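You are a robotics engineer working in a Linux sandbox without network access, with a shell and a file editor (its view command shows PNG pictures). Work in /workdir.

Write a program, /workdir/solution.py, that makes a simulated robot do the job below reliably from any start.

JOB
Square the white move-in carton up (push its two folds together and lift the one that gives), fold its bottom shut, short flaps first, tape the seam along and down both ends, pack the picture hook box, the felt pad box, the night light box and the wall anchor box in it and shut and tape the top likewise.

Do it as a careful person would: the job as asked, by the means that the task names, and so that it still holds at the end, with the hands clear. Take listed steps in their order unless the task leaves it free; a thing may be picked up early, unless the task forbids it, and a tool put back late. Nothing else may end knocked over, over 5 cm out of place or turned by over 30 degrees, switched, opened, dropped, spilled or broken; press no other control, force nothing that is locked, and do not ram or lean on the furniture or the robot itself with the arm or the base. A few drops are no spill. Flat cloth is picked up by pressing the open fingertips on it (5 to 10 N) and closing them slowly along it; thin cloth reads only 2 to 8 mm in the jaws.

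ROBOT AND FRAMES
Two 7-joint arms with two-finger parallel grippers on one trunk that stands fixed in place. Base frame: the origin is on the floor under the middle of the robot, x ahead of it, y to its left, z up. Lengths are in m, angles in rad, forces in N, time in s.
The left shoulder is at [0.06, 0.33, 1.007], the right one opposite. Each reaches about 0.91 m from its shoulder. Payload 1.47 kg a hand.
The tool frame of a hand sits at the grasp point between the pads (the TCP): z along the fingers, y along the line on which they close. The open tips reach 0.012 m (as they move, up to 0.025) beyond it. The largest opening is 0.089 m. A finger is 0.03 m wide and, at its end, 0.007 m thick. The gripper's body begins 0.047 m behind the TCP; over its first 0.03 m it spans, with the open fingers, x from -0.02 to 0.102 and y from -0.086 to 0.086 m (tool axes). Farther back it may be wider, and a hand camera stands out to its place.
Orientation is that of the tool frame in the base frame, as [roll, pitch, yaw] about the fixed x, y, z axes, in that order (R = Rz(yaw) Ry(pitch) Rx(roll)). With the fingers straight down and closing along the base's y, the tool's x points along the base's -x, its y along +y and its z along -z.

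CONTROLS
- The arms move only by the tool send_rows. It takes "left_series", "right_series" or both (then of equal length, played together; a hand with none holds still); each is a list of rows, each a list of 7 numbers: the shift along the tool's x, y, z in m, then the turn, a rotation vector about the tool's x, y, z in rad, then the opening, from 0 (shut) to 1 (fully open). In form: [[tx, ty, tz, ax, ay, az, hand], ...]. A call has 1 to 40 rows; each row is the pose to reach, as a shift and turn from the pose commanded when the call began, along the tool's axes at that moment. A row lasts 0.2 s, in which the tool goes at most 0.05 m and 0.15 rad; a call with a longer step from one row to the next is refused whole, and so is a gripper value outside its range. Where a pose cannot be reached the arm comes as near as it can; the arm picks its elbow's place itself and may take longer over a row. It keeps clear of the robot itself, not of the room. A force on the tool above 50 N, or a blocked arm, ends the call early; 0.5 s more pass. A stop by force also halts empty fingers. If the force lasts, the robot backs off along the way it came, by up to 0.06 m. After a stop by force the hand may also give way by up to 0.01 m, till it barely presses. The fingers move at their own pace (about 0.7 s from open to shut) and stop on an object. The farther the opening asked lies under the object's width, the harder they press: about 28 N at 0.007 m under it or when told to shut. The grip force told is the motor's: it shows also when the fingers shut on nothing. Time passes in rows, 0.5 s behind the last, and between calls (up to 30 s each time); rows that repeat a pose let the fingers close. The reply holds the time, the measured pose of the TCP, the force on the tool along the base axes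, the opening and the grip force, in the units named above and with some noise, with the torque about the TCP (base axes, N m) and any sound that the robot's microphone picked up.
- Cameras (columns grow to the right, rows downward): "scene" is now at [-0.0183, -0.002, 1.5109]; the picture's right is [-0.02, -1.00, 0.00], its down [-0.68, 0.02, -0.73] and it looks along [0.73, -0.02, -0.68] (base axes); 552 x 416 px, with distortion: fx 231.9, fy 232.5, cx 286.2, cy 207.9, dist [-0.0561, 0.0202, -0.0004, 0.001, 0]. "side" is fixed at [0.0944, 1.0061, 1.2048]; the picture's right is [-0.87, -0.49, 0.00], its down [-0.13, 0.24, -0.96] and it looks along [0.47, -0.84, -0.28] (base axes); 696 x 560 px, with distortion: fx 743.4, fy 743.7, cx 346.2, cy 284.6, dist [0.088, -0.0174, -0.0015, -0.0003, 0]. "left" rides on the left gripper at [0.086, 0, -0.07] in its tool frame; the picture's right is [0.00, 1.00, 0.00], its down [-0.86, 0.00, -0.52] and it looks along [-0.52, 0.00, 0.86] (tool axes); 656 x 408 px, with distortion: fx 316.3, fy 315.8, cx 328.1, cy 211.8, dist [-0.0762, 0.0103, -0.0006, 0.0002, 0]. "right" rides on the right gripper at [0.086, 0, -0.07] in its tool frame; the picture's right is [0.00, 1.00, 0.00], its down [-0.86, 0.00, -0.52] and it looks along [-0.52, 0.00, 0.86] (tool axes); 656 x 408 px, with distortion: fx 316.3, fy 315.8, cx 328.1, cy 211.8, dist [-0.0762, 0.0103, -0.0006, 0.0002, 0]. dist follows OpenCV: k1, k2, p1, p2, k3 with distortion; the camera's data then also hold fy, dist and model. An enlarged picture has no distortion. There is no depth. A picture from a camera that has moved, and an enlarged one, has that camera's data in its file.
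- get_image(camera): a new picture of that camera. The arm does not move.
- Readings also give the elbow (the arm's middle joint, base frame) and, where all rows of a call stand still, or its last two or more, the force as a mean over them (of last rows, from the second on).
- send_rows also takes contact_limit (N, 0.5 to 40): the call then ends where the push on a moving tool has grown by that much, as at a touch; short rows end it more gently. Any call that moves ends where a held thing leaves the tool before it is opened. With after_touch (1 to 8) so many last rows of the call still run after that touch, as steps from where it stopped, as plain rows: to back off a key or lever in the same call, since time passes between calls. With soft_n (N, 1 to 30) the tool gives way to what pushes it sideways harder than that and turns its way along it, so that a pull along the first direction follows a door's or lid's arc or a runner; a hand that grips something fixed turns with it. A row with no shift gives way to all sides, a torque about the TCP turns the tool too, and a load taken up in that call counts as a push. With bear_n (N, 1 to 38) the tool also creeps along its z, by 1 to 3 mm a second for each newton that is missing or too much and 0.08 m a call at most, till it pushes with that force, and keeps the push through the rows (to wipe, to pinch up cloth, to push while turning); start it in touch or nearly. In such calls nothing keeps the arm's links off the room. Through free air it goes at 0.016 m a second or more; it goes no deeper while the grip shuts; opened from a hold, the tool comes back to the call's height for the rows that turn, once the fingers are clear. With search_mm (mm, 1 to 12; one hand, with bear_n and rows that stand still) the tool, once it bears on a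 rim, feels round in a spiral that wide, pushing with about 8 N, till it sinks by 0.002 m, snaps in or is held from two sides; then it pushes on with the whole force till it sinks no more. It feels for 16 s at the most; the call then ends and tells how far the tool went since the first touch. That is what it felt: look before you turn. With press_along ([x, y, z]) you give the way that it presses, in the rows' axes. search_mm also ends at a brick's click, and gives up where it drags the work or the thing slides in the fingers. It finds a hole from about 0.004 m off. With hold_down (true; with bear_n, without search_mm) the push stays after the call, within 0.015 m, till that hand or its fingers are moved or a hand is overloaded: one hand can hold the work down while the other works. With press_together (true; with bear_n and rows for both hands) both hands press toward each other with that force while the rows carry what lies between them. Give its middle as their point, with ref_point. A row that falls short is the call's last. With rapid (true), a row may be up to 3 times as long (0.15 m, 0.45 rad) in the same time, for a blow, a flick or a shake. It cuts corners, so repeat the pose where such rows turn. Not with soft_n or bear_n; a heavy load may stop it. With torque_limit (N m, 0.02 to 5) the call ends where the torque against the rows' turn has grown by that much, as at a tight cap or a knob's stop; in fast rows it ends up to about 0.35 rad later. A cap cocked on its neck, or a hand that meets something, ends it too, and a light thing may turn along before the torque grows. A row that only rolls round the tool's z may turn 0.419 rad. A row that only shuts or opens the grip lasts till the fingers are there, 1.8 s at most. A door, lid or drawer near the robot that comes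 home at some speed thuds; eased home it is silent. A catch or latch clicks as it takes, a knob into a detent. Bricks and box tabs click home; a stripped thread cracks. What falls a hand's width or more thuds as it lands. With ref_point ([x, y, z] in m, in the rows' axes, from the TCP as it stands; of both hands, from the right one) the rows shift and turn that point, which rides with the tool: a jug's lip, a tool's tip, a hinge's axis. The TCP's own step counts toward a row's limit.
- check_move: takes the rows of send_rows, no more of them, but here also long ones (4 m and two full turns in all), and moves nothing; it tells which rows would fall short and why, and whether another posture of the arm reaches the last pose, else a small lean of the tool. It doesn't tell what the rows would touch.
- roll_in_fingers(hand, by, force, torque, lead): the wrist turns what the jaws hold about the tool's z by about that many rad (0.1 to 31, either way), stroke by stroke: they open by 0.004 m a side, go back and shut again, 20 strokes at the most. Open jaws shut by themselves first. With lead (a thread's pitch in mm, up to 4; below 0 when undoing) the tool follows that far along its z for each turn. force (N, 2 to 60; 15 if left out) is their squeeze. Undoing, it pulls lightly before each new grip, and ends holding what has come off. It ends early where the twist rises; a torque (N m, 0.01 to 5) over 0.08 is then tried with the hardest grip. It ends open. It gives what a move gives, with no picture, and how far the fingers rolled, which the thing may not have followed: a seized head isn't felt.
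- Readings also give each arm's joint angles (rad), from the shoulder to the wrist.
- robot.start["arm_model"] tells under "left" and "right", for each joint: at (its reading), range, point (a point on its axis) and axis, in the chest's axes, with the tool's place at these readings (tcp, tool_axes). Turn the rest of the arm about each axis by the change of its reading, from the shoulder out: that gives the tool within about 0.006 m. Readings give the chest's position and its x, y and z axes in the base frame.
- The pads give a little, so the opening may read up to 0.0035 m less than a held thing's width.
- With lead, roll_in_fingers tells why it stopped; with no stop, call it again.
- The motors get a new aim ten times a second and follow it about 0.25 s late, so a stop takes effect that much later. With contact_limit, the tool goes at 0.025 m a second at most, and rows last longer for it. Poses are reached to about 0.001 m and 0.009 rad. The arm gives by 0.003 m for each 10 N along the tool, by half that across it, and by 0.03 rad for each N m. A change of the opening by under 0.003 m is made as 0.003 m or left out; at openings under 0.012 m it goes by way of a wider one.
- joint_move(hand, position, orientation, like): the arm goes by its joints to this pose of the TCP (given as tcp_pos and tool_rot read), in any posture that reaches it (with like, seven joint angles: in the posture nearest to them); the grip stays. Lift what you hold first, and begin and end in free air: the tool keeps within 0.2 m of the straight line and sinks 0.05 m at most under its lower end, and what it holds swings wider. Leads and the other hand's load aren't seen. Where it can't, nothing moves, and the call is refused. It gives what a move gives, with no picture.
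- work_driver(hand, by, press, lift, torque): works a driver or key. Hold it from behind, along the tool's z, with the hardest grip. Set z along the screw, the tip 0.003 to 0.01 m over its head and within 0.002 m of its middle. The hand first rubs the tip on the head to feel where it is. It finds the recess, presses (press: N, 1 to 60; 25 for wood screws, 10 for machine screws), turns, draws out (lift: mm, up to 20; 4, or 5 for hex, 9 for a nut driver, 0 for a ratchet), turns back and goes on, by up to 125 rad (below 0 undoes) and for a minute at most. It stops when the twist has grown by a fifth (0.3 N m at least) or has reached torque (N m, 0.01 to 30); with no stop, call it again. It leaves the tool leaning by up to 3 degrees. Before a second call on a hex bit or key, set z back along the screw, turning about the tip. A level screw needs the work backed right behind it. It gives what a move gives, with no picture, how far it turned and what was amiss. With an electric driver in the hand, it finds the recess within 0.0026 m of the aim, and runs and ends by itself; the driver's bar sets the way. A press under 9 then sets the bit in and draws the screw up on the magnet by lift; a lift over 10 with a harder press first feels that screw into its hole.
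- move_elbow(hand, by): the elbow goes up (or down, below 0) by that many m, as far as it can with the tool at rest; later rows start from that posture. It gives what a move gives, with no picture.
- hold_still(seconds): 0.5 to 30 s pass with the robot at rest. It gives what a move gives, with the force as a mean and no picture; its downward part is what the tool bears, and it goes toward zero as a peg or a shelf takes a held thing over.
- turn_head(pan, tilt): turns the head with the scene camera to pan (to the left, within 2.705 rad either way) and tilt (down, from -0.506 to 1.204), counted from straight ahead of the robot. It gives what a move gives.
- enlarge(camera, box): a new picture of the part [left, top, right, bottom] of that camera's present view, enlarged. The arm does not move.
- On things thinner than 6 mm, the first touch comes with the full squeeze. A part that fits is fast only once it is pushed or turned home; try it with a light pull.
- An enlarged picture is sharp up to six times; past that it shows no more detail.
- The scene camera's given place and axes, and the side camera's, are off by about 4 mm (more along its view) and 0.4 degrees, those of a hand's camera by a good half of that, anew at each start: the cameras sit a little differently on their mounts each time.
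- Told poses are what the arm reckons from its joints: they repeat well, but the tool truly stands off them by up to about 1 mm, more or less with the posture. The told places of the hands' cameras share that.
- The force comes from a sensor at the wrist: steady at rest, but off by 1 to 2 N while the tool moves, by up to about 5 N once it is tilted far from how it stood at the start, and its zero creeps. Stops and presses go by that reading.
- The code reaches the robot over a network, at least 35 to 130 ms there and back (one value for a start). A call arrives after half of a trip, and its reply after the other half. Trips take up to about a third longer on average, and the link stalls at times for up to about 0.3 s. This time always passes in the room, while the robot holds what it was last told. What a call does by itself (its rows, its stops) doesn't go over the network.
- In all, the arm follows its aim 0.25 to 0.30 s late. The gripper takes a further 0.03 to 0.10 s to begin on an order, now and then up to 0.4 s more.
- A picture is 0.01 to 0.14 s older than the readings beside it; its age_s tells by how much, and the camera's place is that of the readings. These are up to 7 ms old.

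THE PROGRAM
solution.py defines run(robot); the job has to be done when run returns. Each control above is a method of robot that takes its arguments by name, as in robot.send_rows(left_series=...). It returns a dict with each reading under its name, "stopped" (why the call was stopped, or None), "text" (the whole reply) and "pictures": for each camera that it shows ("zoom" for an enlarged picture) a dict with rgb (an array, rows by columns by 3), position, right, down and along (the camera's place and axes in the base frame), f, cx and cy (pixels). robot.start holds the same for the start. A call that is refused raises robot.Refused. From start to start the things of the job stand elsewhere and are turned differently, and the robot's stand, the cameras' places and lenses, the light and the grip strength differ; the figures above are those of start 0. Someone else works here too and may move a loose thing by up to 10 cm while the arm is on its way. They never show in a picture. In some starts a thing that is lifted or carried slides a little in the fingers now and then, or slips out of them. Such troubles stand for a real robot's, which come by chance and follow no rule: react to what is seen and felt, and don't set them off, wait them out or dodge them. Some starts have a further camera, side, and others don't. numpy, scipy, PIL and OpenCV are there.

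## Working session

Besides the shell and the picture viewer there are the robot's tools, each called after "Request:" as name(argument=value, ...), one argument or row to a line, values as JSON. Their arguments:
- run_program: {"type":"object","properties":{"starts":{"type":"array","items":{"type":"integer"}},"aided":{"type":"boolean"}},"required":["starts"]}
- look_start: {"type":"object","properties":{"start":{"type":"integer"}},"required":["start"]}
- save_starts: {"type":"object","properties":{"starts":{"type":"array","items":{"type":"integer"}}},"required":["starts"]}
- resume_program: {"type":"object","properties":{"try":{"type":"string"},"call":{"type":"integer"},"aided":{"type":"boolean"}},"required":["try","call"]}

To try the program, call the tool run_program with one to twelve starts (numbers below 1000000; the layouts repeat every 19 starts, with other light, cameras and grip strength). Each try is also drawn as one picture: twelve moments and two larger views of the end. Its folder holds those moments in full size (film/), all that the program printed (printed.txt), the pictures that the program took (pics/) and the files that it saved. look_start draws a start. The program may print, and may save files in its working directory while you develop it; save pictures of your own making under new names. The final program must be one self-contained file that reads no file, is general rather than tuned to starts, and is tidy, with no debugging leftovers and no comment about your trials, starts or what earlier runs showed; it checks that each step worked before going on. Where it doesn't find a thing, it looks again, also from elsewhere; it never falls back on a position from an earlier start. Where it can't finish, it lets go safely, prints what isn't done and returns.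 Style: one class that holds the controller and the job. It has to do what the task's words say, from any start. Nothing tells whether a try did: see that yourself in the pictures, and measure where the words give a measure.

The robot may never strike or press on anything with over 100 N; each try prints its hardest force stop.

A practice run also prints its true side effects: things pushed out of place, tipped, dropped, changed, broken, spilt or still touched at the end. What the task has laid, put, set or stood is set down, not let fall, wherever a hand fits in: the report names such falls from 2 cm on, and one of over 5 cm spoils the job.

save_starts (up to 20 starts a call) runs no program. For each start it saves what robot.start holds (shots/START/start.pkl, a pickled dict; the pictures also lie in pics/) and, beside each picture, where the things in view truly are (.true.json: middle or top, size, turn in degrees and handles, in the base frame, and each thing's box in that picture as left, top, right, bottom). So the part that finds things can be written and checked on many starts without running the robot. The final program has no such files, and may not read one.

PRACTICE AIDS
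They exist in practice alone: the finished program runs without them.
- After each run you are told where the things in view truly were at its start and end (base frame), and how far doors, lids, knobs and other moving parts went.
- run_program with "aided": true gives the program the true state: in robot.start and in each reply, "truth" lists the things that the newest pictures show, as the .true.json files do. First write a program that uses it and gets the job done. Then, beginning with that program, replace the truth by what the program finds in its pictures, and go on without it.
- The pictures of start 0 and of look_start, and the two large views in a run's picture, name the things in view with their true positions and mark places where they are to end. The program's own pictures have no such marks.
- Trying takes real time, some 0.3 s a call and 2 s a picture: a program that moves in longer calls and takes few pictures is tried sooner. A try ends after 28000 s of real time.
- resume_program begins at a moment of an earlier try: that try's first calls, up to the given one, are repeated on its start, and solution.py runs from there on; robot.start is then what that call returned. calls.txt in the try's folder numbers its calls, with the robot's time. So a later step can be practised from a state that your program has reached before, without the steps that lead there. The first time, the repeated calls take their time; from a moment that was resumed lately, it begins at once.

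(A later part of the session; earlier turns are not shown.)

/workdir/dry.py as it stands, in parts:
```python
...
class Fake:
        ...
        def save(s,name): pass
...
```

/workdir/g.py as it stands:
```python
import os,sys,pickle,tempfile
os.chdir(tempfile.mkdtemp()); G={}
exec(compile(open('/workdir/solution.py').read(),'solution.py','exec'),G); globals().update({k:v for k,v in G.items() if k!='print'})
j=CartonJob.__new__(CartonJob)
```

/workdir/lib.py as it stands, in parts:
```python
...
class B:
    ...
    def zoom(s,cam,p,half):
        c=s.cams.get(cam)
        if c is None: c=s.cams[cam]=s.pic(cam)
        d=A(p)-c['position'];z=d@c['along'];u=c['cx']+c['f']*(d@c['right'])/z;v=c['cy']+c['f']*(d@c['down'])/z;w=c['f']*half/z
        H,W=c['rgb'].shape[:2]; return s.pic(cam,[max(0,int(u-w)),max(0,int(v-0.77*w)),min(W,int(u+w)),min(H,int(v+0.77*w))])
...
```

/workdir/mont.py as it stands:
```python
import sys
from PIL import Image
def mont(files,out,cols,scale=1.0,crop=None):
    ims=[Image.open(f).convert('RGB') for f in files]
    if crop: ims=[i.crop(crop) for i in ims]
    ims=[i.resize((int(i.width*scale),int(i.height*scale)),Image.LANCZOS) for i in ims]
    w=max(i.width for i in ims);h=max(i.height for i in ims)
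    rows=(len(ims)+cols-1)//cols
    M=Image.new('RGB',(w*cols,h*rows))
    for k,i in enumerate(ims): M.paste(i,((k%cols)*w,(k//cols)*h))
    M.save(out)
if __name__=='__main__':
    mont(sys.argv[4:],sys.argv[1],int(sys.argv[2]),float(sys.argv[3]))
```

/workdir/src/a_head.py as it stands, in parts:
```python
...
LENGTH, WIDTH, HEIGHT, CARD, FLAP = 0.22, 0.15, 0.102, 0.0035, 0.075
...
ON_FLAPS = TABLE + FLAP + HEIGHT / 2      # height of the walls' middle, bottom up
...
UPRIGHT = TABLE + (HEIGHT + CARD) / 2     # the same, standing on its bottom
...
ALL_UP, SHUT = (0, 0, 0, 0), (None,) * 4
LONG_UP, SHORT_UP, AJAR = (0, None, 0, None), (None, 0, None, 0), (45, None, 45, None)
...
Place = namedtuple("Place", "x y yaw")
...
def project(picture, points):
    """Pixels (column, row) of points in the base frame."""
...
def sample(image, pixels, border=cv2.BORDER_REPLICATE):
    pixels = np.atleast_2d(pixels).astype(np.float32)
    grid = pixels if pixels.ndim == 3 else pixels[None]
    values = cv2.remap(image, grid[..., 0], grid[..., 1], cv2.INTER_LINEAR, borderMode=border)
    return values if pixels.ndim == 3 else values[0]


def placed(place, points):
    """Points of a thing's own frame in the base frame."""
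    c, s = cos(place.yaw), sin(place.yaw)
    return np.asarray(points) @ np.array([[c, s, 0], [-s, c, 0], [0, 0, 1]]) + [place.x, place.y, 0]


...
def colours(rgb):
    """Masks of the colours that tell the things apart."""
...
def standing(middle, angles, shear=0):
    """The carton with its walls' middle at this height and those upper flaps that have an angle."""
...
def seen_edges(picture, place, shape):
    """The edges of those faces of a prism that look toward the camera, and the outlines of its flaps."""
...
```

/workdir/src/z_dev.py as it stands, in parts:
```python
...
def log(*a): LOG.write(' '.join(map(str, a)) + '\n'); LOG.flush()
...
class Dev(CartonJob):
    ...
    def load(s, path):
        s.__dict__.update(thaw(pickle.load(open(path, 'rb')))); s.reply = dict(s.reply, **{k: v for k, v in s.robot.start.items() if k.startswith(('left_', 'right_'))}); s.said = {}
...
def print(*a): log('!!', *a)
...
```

View /workdir/v/a.png

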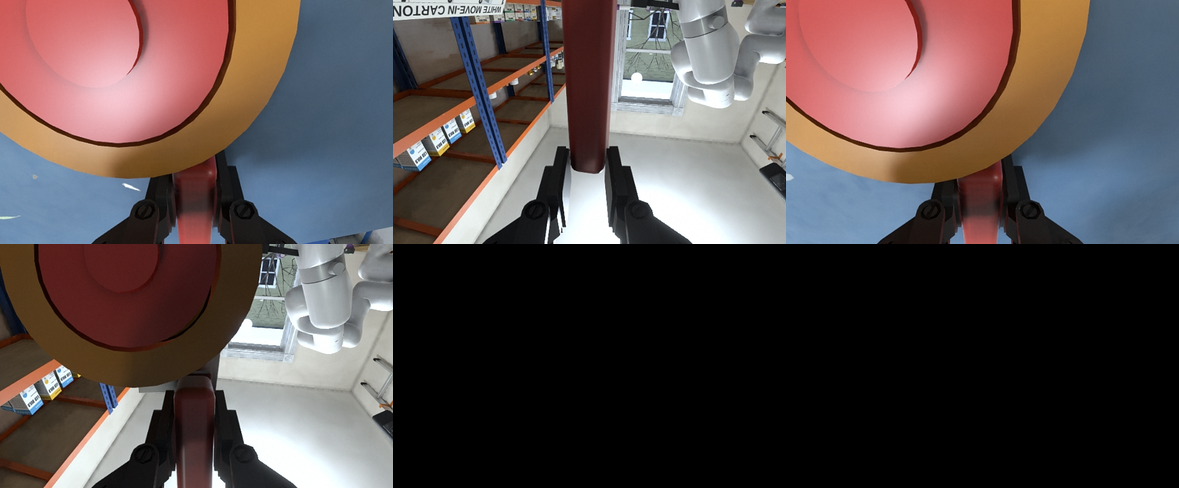

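```bash
cd /workdir; sed -n '/^588 /,/^594 /p' runs/072_start4/log.txt | cut -c1-220; echo; sed -n '/=== s13/,$p' runs/072_start6/log.txt | sed -n '/glimpse/,$p' | grep -E '^[0-9]|note' | head -48 | cut -c1-130; python3 - <<'E'
import pickle,glob
for f in sorted(glob.glob('runs/072*/state_trouble*.pkl'))[:4]:
    d=pickle.load(open(f,'rb')); print(f, d['reply']['right_finger_force'])
E
for r in runs/071* runs/072*; do echo $r $(grep 'note slip' $r/log.txt | sed 's/note slip//' | tr -d '\n' | tr -s ' '); done
```

```text
588 L0.521,-0.151,0.869 F4.4,-4.9,-14.9 w0.0620 | 
589 R0.570,-0.579,0.929 F-1.0,1.4,-0.9 | ligh=0.632,-0.195,0.800/81/0
590 R0.569,-0.579,0.899 F-0.8,1.5,-0.4 | 
  fit 146 (0.6559,-0.5738,-13.6) -> (0.6550,-0.5699,-13.1) seen 1.00 0.2s
592 R0.565,-0.575,0.803 F-0.6,0.7,-0.6 | anch=0.565,-0.182,0.789/80/5
593 R0.564,-0.576,0.769 F0.3,-0.1,0.3 | 
594 R0.565,-0.576,0.769 F-1.6,0.6,-1.7 w0.0220 | gun=0.618,-0.571,0.769/-14/0

  note glimpse (0.5865,-0.1601,-6.7) lw=87 ERR 4,4,1.3
379 R0.572,-0.489,0.947 F0.1,-0.2,4.7 w0.0219 | pad=0.561,-0.176,0.760/-98/5 inhand=44,-16,8/0
380 R0.613,-0.425,1.093 F-0.1,0.0,4.8 w0.0219 | inhand=44,-16,6/0
  note slip [-1.4 -0.4]
382 R0.757,-0.186,1.075 F0.1,-0.5,4.7 w0.0219 | inhand=44,-18,6/0
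383 R0.757,-0.186,0.970 F-0.2,-0.5,4.3 w0.0219 | inhand=44,-16,6/0
  note slip [-0.5 -0.5]
385 R0.752,-0.185,0.970 F-0.2,-0.3,4.9 w0.0219 | 
386 R0.748,-0.185,0.969 F0.3,-0.1,0.1 w0.0219 | inhand=44,-16,8/0
387 R0.744,-0.185,0.970 F0.2,0.3,-0.1 w0.0219 | inhand=44,-16,6/0
388 R0.739,-0.184,0.970 F-2.1,0.4,-0.3 w0.0219 | inhand=44,-18,8/0
389 R0.737,-0.184,0.970 F-3.1,0.0,0.1 w0.0219 | inhand=44,-18,6/0
390 R0.736,-0.184,0.970 F-3.8,0.0,-0.4 w0.0219 heard: rip | 
391 R0.733,-0.185,0.970 F-4.6,0.0,-0.2 w0.0224 | 
392 R0.731,-0.185,0.970 F-4.9,0.1,-0.4 w0.0228 | 
393 R0.728,-0.184,0.971 F-4.8,0.4,0.0 w0.0231 | inhand=44,-20,6/0
394 R0.727,-0.183,1.037 F-3.1,0.3,-1.6 w0.0228 heard: snap, rip, rip | inhand=44,-18,6/0
395 R0.714,-0.181,1.051 F-0.1,-0.1,-0.1 w0.0219 | inhand=46,-18,6/0
396 R0.714,-0.182,1.049 F0.2,0.2,-0.2 w0.0219 | 
397 R0.714,-0.182,1.047 F0.2,0.2,-0.2 w0.0219 | inhand=46,-16,6/0
398 R0.714,-0.181,1.045 F0.2,-0.1,-0.2 w0.0219 | inhand=44,-18,6/0
399 R0.714,-0.182,1.043 F0.0,-0.1,-0.2 w0.0219 | inhand=46,-18,6/0
400 R0.714,-0.181,1.043 F-0.3,0.1,-3.3 w0.0219 | 
401 R0.714,-0.181,1.043 F-0.7,0.1,-6.7 w0.0219 | 
402 L0.522,-0.154,0.868 F2.1,-2.0,-14.2 w0.0627 R0.699,-0.179,1.043 F-0.8,0.0,-6.8 w0.0219 heard: rip | 
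403 R0.699,-0.180,1.043 F-0.6,-0.4,-6.2 w0.0219 | inhand=44,-18,6/0
404 R0.699,-0.179,1.043 F0.0,-0.2,-3.2 w0.0219 | 
405 R0.699,-0.180,1.043 F-0.1,0.1,-3.1 w0.0219 | 
406 R0.699,-0.180,1.043 F-0.2,0.0,-3.5 w0.0219 | 
407 R0.699,-0.179,1.043 F-0.5,0.2,-5.9 w0.0219 | 
408 R0.649,-0.174,1.043 F-0.8,0.0,-7.1 w0.0219 heard: rip, rip | 
409 L0.521,-0.152,0.887 F0.3,-0.2,0.3 | 
410 L0.575,-0.086,0.900 F-1.4,-2.8,-1.3 | 
411 L0.575,-0.086,0.869 F0.9,0.3,0.2 | 
412 L0.575,-0.087,0.866 F3.0,-1.3,-4.8 | 
413 L0.576,-0.087,0.866 F5.3,-2.6,-12.0 | 
414 L0.576,-0.087,0.866 F4.9,-3.0,-15.2 | 
  note slip [ 0.1 -0.4]
416 R0.423,-0.146,0.994 F0.1,0.3,-6.9 w0.0248 heard: rip, rip, rip, rip, rip | C=0.575,-0.239,0.792/172/90 inhand=40,-22,6/-2 anch
417 R0.358,-0.139,0.966 F-0.3,0.3,-4.6 w0.0224 heard: rip, rip | inhand=42,-18,4/-2
418 R0.357,-0.138,0.964 F0.9,0.2,-7.2 w0.0224 | inhand=42,-18,6/-1
419 R0.323,-0.135,0.964 F-0.8,0.5,-6.7 w0.0224 heard: rip | inhand=44,-18,6/-1
420 R0.302,-0.132,0.957 F0.2,0.2,-0.2 w0.0219 | inhand=44,-16,6/-1
421 R0.305,-0.132,0.957 F0.3,0.1,-0.1 w0.0219 | inhand=44,-18,6/-1
422 R0.309,-0.132,0.957 F0.2,0.1,0.3 w0.0219 | inhand=42,-18,6/-1
423 R0.311,-0.134,0.956 F3.4,0.0,-1.0 w0.0219 | 
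424 R0.312,-0.133,0.957 F4.6,-0.2,-1.5 w0.0219 heard: rip | C=0.576,-0.239,0.792/172/90 pad=0.562,-0.176,0.760/-98/5 ligh=0.635,-0
425 L0.577,-0.087,0.865 F2.4,-1.5,-14.3 R0.313,-0.133,0.957 F5.7,-0.1,-1.5 w0.0219 | inhand=44,-18,6/-1 anch=0.566,-0.176,0.790/-9
runs/072_start11/state_trouble366.pkl 22.2
runs/072_start11/state_trouble390.pkl 22.1
runs/072_start11/state_trouble414.pkl 22.0
runs/072_start11/state_trouble438.pkl 22.3
runs/071_start11 (-0.0055,0.0000,5.9) (0.0038,0.0000,2.3) (-0.0004,0.0000,-0.3) (-0.0047,0.0000,6.0)
runs/071_start15 (-0.0003,0.0000,-0.8) (-0.0003,0.0000,-0.7) (0.0004,0.0000,-0.9) (-0.0003,0.0000,0.2) (-0.0008,0.0000,0.7) (0.0001,0.0000,0.7)
runs/071_start18 (-0.0003,0.0000,-0.8) (-0.0015,0.0000,0.8) (-0.0003,0.0000,-0.2)
runs/071_start4
runs/072_start11 [-1. -0.1] [-1.6 -0.5] [-1. -0.2]
runs/072_start13 [-1.3 0.7] [-1.1 0.4] [-0.8 0.3] [-0.8 -0.5] [-0.7 -1.2] [-0.8 -0.7]
runs/072_start16 [-1.1 0.3] [-1. 0.4] [-0.1 0.6] [-1.2 -0.5] [-1.6 -0.4] [-1.3 -0.4]
runs/072_start4 [-1. -1.] [-0.8 -0.9] [-1.1 -0.6] [ 3.5 19.7] [ 3.7 20. ] [ 3.7 20. ] [-0.5 -1. ] [-1.1 -0.6] [2.8 0.3]
runs/072_start5 [-0.9 0. ] [-1.3 -0.1] [-0.6 0.5] [0.5 5.6] [0.5 5.8] [1.3 5.9]
runs/072_start6 [-0.8 -0.3] [-1.1 -0.2] [ 0.9 -0.1] [-1.4 -0.4] [-0.5 -0.5] [ 0.1 -0.4]
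runs/072_start8 [-1. -0.2] [-0.7 -0.1] [-1.1 0.1] [-1.4 -0.2] [ 0.3 -0.1] [-1. 0.2]
runs/072_start9 [-0.6 -0.3] [-0.7 -0.5] [-0.6 -0.5] [-0.8 -0.9] [-0.6 -1.1] [-0.6 -0.8]
```

```bash
cd /workdir; for r in runs/069_start[12] runs/071* runs/072*; do echo $r $(grep -oE 'heard: [a-z, ]*|glimpse|=== s13' $r/log.txt | sed 's/heard: //; s/ stopped.*//; s/ right hand.*//; s/rip/r/g; s/snap/S/g; s/[, ]//g' | tr '\n' ' '); done; grep -h '' runs/072_start6/log.txt | sed -n '/=== s06/,/=== s07/p' | sed -n '/glimpse/,$p' | grep -E '^[0-9]' | sed -n '5,15p' | cut -c1-130
```

```text
runs/069_start1 rr r rr rrr rr r r r S thud
runs/069_start2 rr r r rr rrrr r r r r r S ===s13
runs/071_start11 rr r r r S thud
runs/071_start15 rr r rr rrrr r r r r S ===s13 r Srr r rr rrrr rrr r r rSr r S
runs/071_start18 rr r rr rrr rr r r r S ===s13
runs/071_start4
runs/072_start11 glimpse rr r rr rrr rr r r r S ===s13
runs/072_start13 glimpse rr r r rr rrrrr rr r r r S ===s13 glimpse r rSrr r rr rrrrr rr r r r rSr r S
runs/072_start16 glimpse rr r rr rrr rr r r r S ===s13 glimpse r rSrr r rr rrrr rr r r rSr r S
runs/072_start4 glimpse rr r rr rrr rr r r r S ===s13 glimpse glimpse glimpse r Srr r rr rrr rr S glimpse r rSrr r rr r r r r S
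runs/072_start5 glimpse rr r r rr rrr rr r r r r S ===s13 glimpse r rSrr r r rr rrr rr r r rSr S
runs/072_start6 glimpse rr r rr rrr rr r r r r S ===s13 glimpse r Srr r rr rrrrr rr r r rSr r S
runs/072_start8 glimpse rr r r r rrr rr r r r S ===s13 glimpse r Srr r rr rrr rr r r r rSr r S
runs/072_start9 glimpse rr r rr rrr rr r r r S ===s13 glimpse r rSrr r rr rrr rrr r r rSr r S
126 R0.750,-0.206,1.042 F-0.1,-0.3,3.9 w0.0219 | 
128 R0.747,-0.205,1.042 F-0.4,-0.4,3.9 w0.0219 | inhand=44,-16,6/0
129 R0.741,-0.203,1.043 F0.1,0.1,0.3 w0.0219 | inhand=44,-16,8/0
130 R0.737,-0.203,1.042 F-0.4,0.1,0.2 w0.0219 | inhand=44,-18,6/0
131 R0.734,-0.203,1.042 F-2.6,0.3,0.2 w0.0219 | inhand=44,-16,8/0
132 R0.732,-0.203,1.043 F-3.8,0.6,-0.2 w0.0219 | inhand=44,-18,8/0
133 R0.730,-0.203,1.043 F-4.6,0.7,0.0 w0.0224 | 
134 R0.727,-0.203,1.043 F-4.8,0.5,-0.2 w0.0228 | 
135 R0.724,-0.202,1.042 F-4.8,0.7,0.0 w0.0231 | 
136 R0.723,-0.200,1.110 F-3.0,0.3,-2.8 w0.0228 heard: rip, rip | 
137 R0.711,-0.199,1.123 F0.2,0.0,0.2 w0.0219 | inhand=46,-16,8/1
```

```bash
cd /workdir; ls runs/072_start6/pics | tail -4; ls runs/0[0-2]*/pics/*zoom.png | head -3; python3 - <<'E'
from PIL import Image
import glob
a=Image.open(sorted(glob.glob('/workdir/runs/072_start6/pics/*zoom.png'))[-1]); print(a.size)
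b=Image.open(sorted(glob.glob('/workdir/runs/072_start13/pics/*zoom.png'))[-1])
c=Image.open('/workdir/runs/072_start6/pics/'+sorted(f for f in __import__('os').listdir('/workdir/runs/072_start6/pics') if f.endswith('right.png'))[1])
im=Image.new('RGB',(a.width*2+c.width,a.height)); im.paste(a,(0,0)); im.paste(b,(a.width,0)); im.paste(c,(2*a.width,0)); im.save('/workdir/v/a.png')
E
```

```text
490_zoom.json
490_zoom.png
491_zoom.json
491_zoom.png
runs/002_start0/pics/004_zoom.png
runs/002_start0/pics/012_zoom.png
runs/003_start12/pics/006_zoom.png
(552, 417)
```

View /workdir/v/a.png

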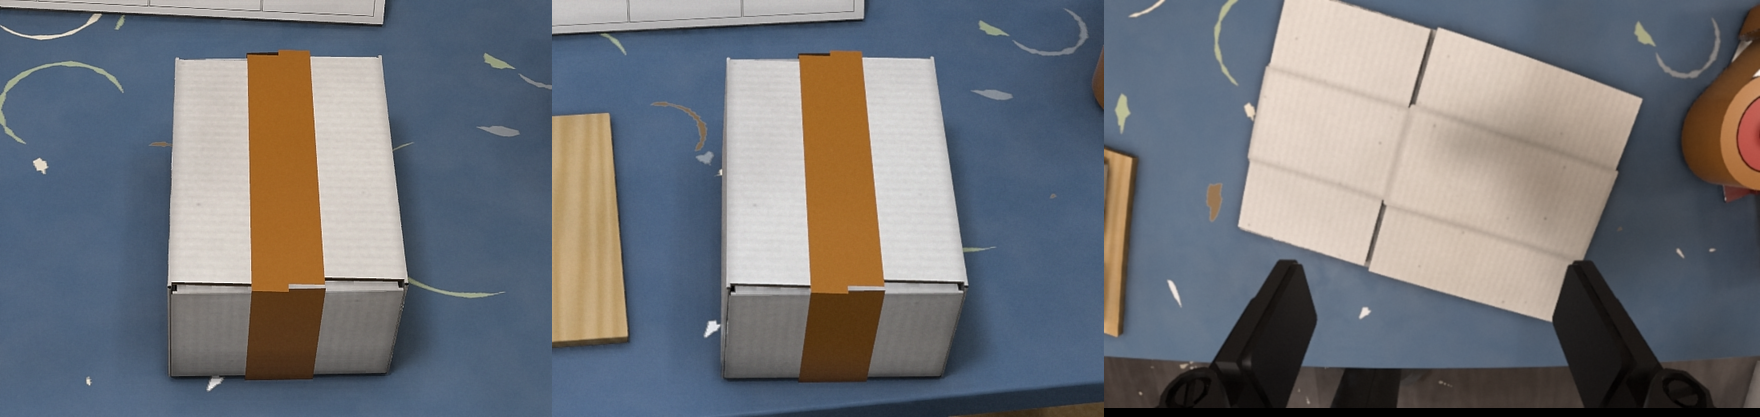

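```bash
cd /workdir; python3 mont.py v/a.png 2 1.2 runs/002_start0/pics/004_zoom.png runs/002_start0/pics/012_zoom.png; ls runs/002_start0/pics runs/003*/pics | grep png | tr '\n' ' '
```

```text
000_left.png 000_right.png 000_scene.png 000_side.png 003_scene.png 004_zoom.png 006_right.png 008_right.png 011_right.png 012_zoom.png 000_left.png 000_right.png 000_scene.png 000_side.png 002_right.png 005_right.png 006_zoom.png 009_right.png 010_zoom.png 012_right.png 013_zoom.png 
```

View /workdir/v/a.png

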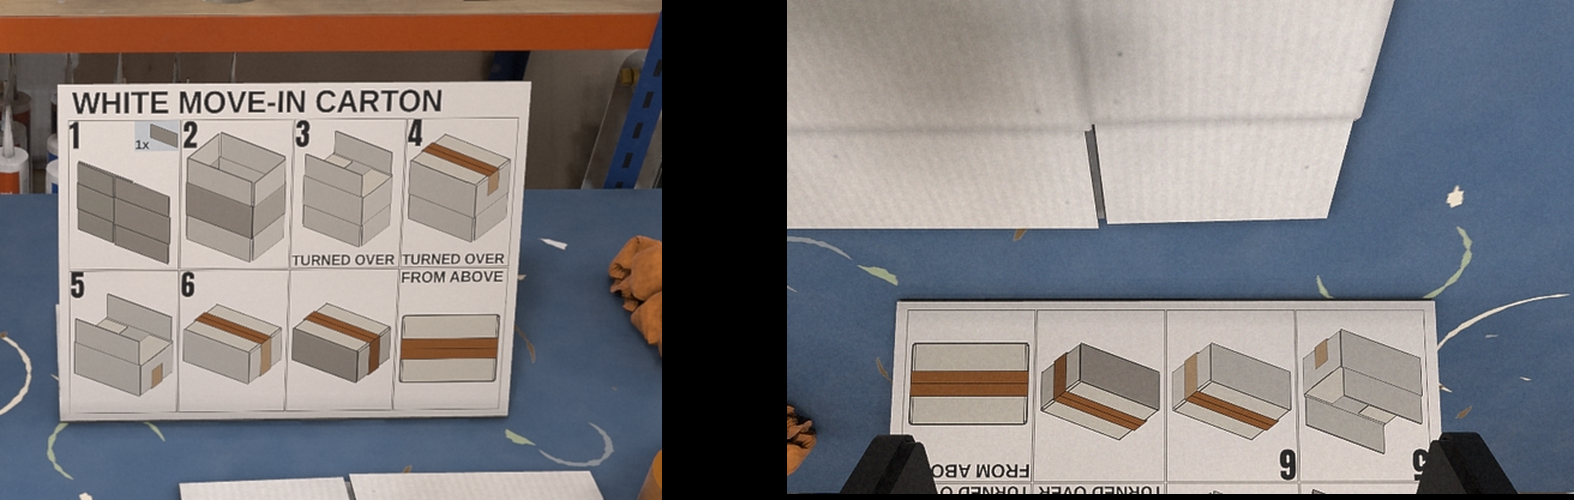

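```bash
cd /workdir; cat > tabs.py <<'E'
exec(open('/workdir/g.py').read())
import glob,json,re
from PIL import Image
rows=[]
for run in sorted(glob.glob('/workdir/runs/%s*'%sys.argv[1])):
    L=open(run+'/log.txt').read(); ims=[]
    zooms=sorted(glob.glob(run+'/pics/*zoom.png')); calls=[int(l.split()[0]) for l in open(run+'/calls.txt') if 'enlarge' in l]
    for tag,mid,d in (('s07',ON_FLAPS,0),('s09',UPRIGHT,1),('end',UPRIGHT,0)):
        m=re.search(r'=== %s call (\d+) t=\d+ carton \(([^)]*)\)'%tag,L)
        if not m: ims.append(np.zeros((130,90,3),np.uint8)); continue
        k=max(i for i,c in enumerate(calls) if c<=int(m.group(1)))+d; p=json.load(open(zooms[k][:-4]+'.json')); p['rgb']=np.array(Image.open(zooms[k]).convert('RGB'))
        pl,_=G['_fit'](p,seen_edges(p,Place(*eval(m.group(2))),standing(mid,SHORT_UP if d else SHUT)),Place(*eval(m.group(2))),0.02,3)
        z,y=np.meshgrid(mid+0.065-np.arange(130)*.001,0.045-np.arange(90)*.001,indexing='ij')
        im=sample(p['rgb'],project(p,placed(pl,np.stack([z*0-LENGTH/2-CARD,y,z],-1)))); ims.append(im)
        o=colours(im)['orange'][:,35:55].mean(1)>0.5; e=np.flatnonzero(np.diff(np.r_[0,o,0]))
        print(run[-8:],tag,e-12,end=' | ')
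    print(); rows.append(np.vstack(ims))
Image.fromarray(cv2.resize(np.hstack(rows),None,fx=1.6,fy=1.6)).save('/workdir/v/a.png')
E
python3 tabs.py 072
```

```text
_start11 s07 [-12   0   4  63] | _start11 s09 [ 47 107] | 
_start13 s07 [-12  -7  -1  57] | _start13 s09 [ 47 102] | _start13 end [-12  -4  -1 103] | 
_start16 s07 [-12   1   6  65] | _start16 s09 [ 47 102] | _start16 end [-12  -4   2 102] | 
2_start4 s07 [-12  -5   0  58] | 2_start4 s09 [47 73] | 
2_start5 s07 [-12   2   4  64] | 2_start5 s09 [ 44 100] | 2_start5 end [-12   3   5 108] | 
2_start6 s07 [-12   3   5  65] | 2_start6 s09 [ 46 100] | 2_start6 end [-12  -1   5 107] | 
2_start8 s07 [-12   2   7  66] | 2_start8 s09 [ 46 101] | 2_start8 end [-12  -3   3 101] | 
2_start9 s07 [-12   1   5  63] | 2_start9 s09 [ 49 102] | 2_start9 end [-12  -4   1  94  95 103] | 
```

View /workdir/v/a.png

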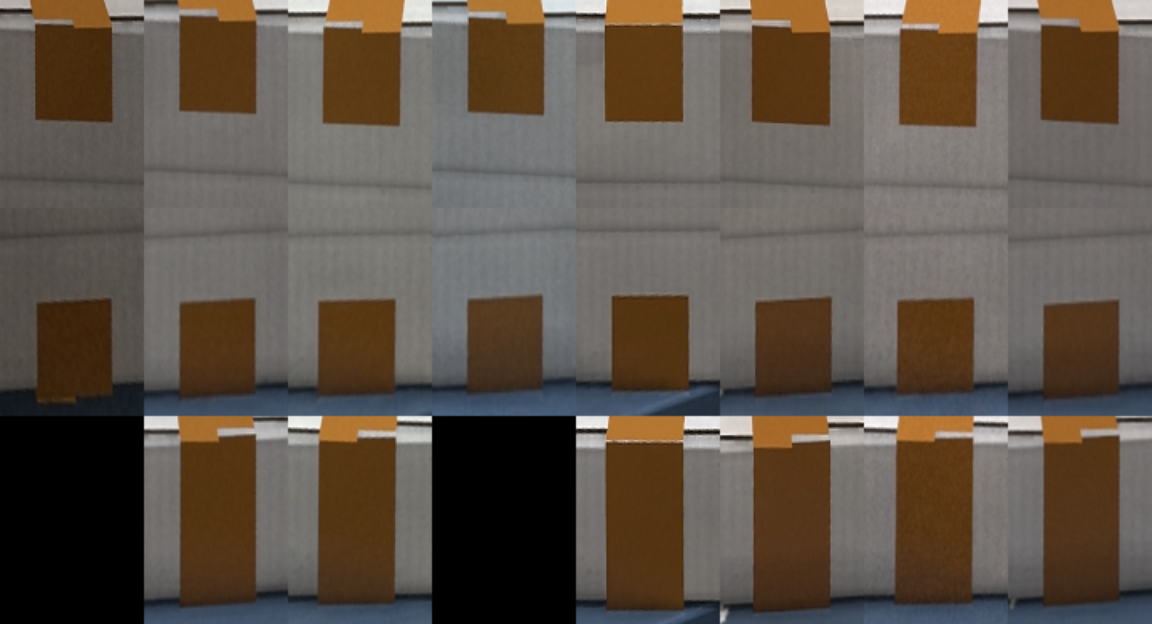

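```bash
cd /workdir
ls runs/072_start11/film | tr '\n' ' '; sed -n '/=== s13/,/trouble366/p' runs/072_start11/log.txt | cut -c1-200 | tail -22; grep spot runs/072_start11/log.txt | cut -c1-200 | tail -3; python3 mont.py v/a.png 2 1.0 runs/072_start11/pics/$(ls runs/072_start11/pics | grep zoom.png | tail -2 | head -1) runs/072_start11/film/$(ls runs/072_start11/film | tail -4 | head -1)
```

```text
00_0s.png 01_29s.png 02_70s.png 03_130s.png 04_196s.png 05_278s.png 06_345s.png 07_486s.png 08_644s.png 09_748s.png 10_881s.png 11_989s.png 353 L0.344,-0.187,0.972 F0.3,-1.7,-1.9 R0.556,-0.324,0.989 F0.0,-1.0,-1.0 | 
  fit 123 (0.5075,-0.2800,-1.8) -> (0.6124,-0.2840,-1.8) seen 0.45 0.2s
  note MOVED?
355 L0.370,0.420,1.058 F-0.7,0.2,-1.5 R0.427,-0.556,1.057 F0.2,-0.9,-0.8 | 
356 L0.380,0.640,1.080 F-0.7,0.4,-0.9 R0.380,-0.640,1.080 F0.3,-1.1,-0.7 | 
  fit 124 (0.5075,-0.2800,-1.8) -> (0.5075,-0.2800,-1.8) seen 0.91 0.2s
  fit 125 (0.5075,-0.2800,-1.8) -> (0.5070,-0.2800,-2.0) seen 0.80 0.2s
  fit 126 (0.5075,-0.2800,-1.8) -> (0.5065,-0.2800,-2.0) seen 0.66 0.2s
  found ((-,0,-,0),0) (0.5075,-0.2800,-1.8) lw=88 ERR -2,3,0.2
358 L0.353,0.033,1.018 F-0.1,-1.0,-2.2 R0.510,-0.409,1.016 F-0.2,-0.9,-0.8 | 
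359 L0.342,-0.187,0.973 F-0.1,-1.4,-2.2 R0.556,-0.324,0.989 F0.0,-0.8,-0.9 | 
  fit 127 (0.5075,-0.2800,-1.8) -> (0.6130,-0.2834,-1.8) seen 0.41 0.2s
  note MOVED?
361 L0.343,-0.187,0.972 F0.1,0.5,0.3 R0.556,-0.324,0.863 F-0.4,-0.2,0.2 | 
362 R0.556,-0.325,0.849 F-0.2,-0.1,0.4 | 
363 R0.556,-0.325,0.847 F1.5,-0.3,-2.8 | 
364 R0.557,-0.325,0.846 F3.3,-0.5,-7.0 | 
365 R0.557,-0.325,0.846 F4.2,-0.5,-9.3 | ligh=0.563,-0.304,0.800/-92/0 hook=0.559,-0.304,0.764/-90/0
366 L0.349,-0.227,0.935 F0.4,0.0,0.3 left hand out of reach, approached as far as the arm can: row 4 (row 4: the arm would meet the other arm; short by 0.011 m and 0.0 rad) | 
!! Trouble: left hand out of reach, approached as far as the arm can: row 4 (row 4: the arm would meet the other arm; short by 0.011 m and 0.0 rad)
  where attempt:1597 seal:1554 fold_long_flaps:1262 pin_short_flaps:1233 go:540 move:532
=== trouble366 call 366 t=795 carton (0.5075,-0.2800,-1.8) L-1.1,-0.6,2.2,1.8,-0.1,0.7,-1.8 R-0.4,0.3,0.4,2.1,0.2,0.8,1.4
  spot (0.5400,-0.2900,-80.0) -> (0.5400,-0.2900,-80.0) room 0.016 foot 0.045 reach [0.132 0.027 0.226]
  spot (0.5800,-0.1600,-14.0) -> (0.5400,-0.2900,-10.0) room 0.017 foot 0.035 reach [0.064 0.039 0.082 0.044 0.04  0.056 0.112 0.153 0.071 0.03  0.145 0.151]
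  spot (0.5800,-0.1600,-14.0) -> (0.5100,-0.2800,-2.0) room 0.011 foot 0.012 reach [0.124 0.053 0.121 0.056 0.083 0.114 0.125 0.044 0.034 0.028 0.009]
```

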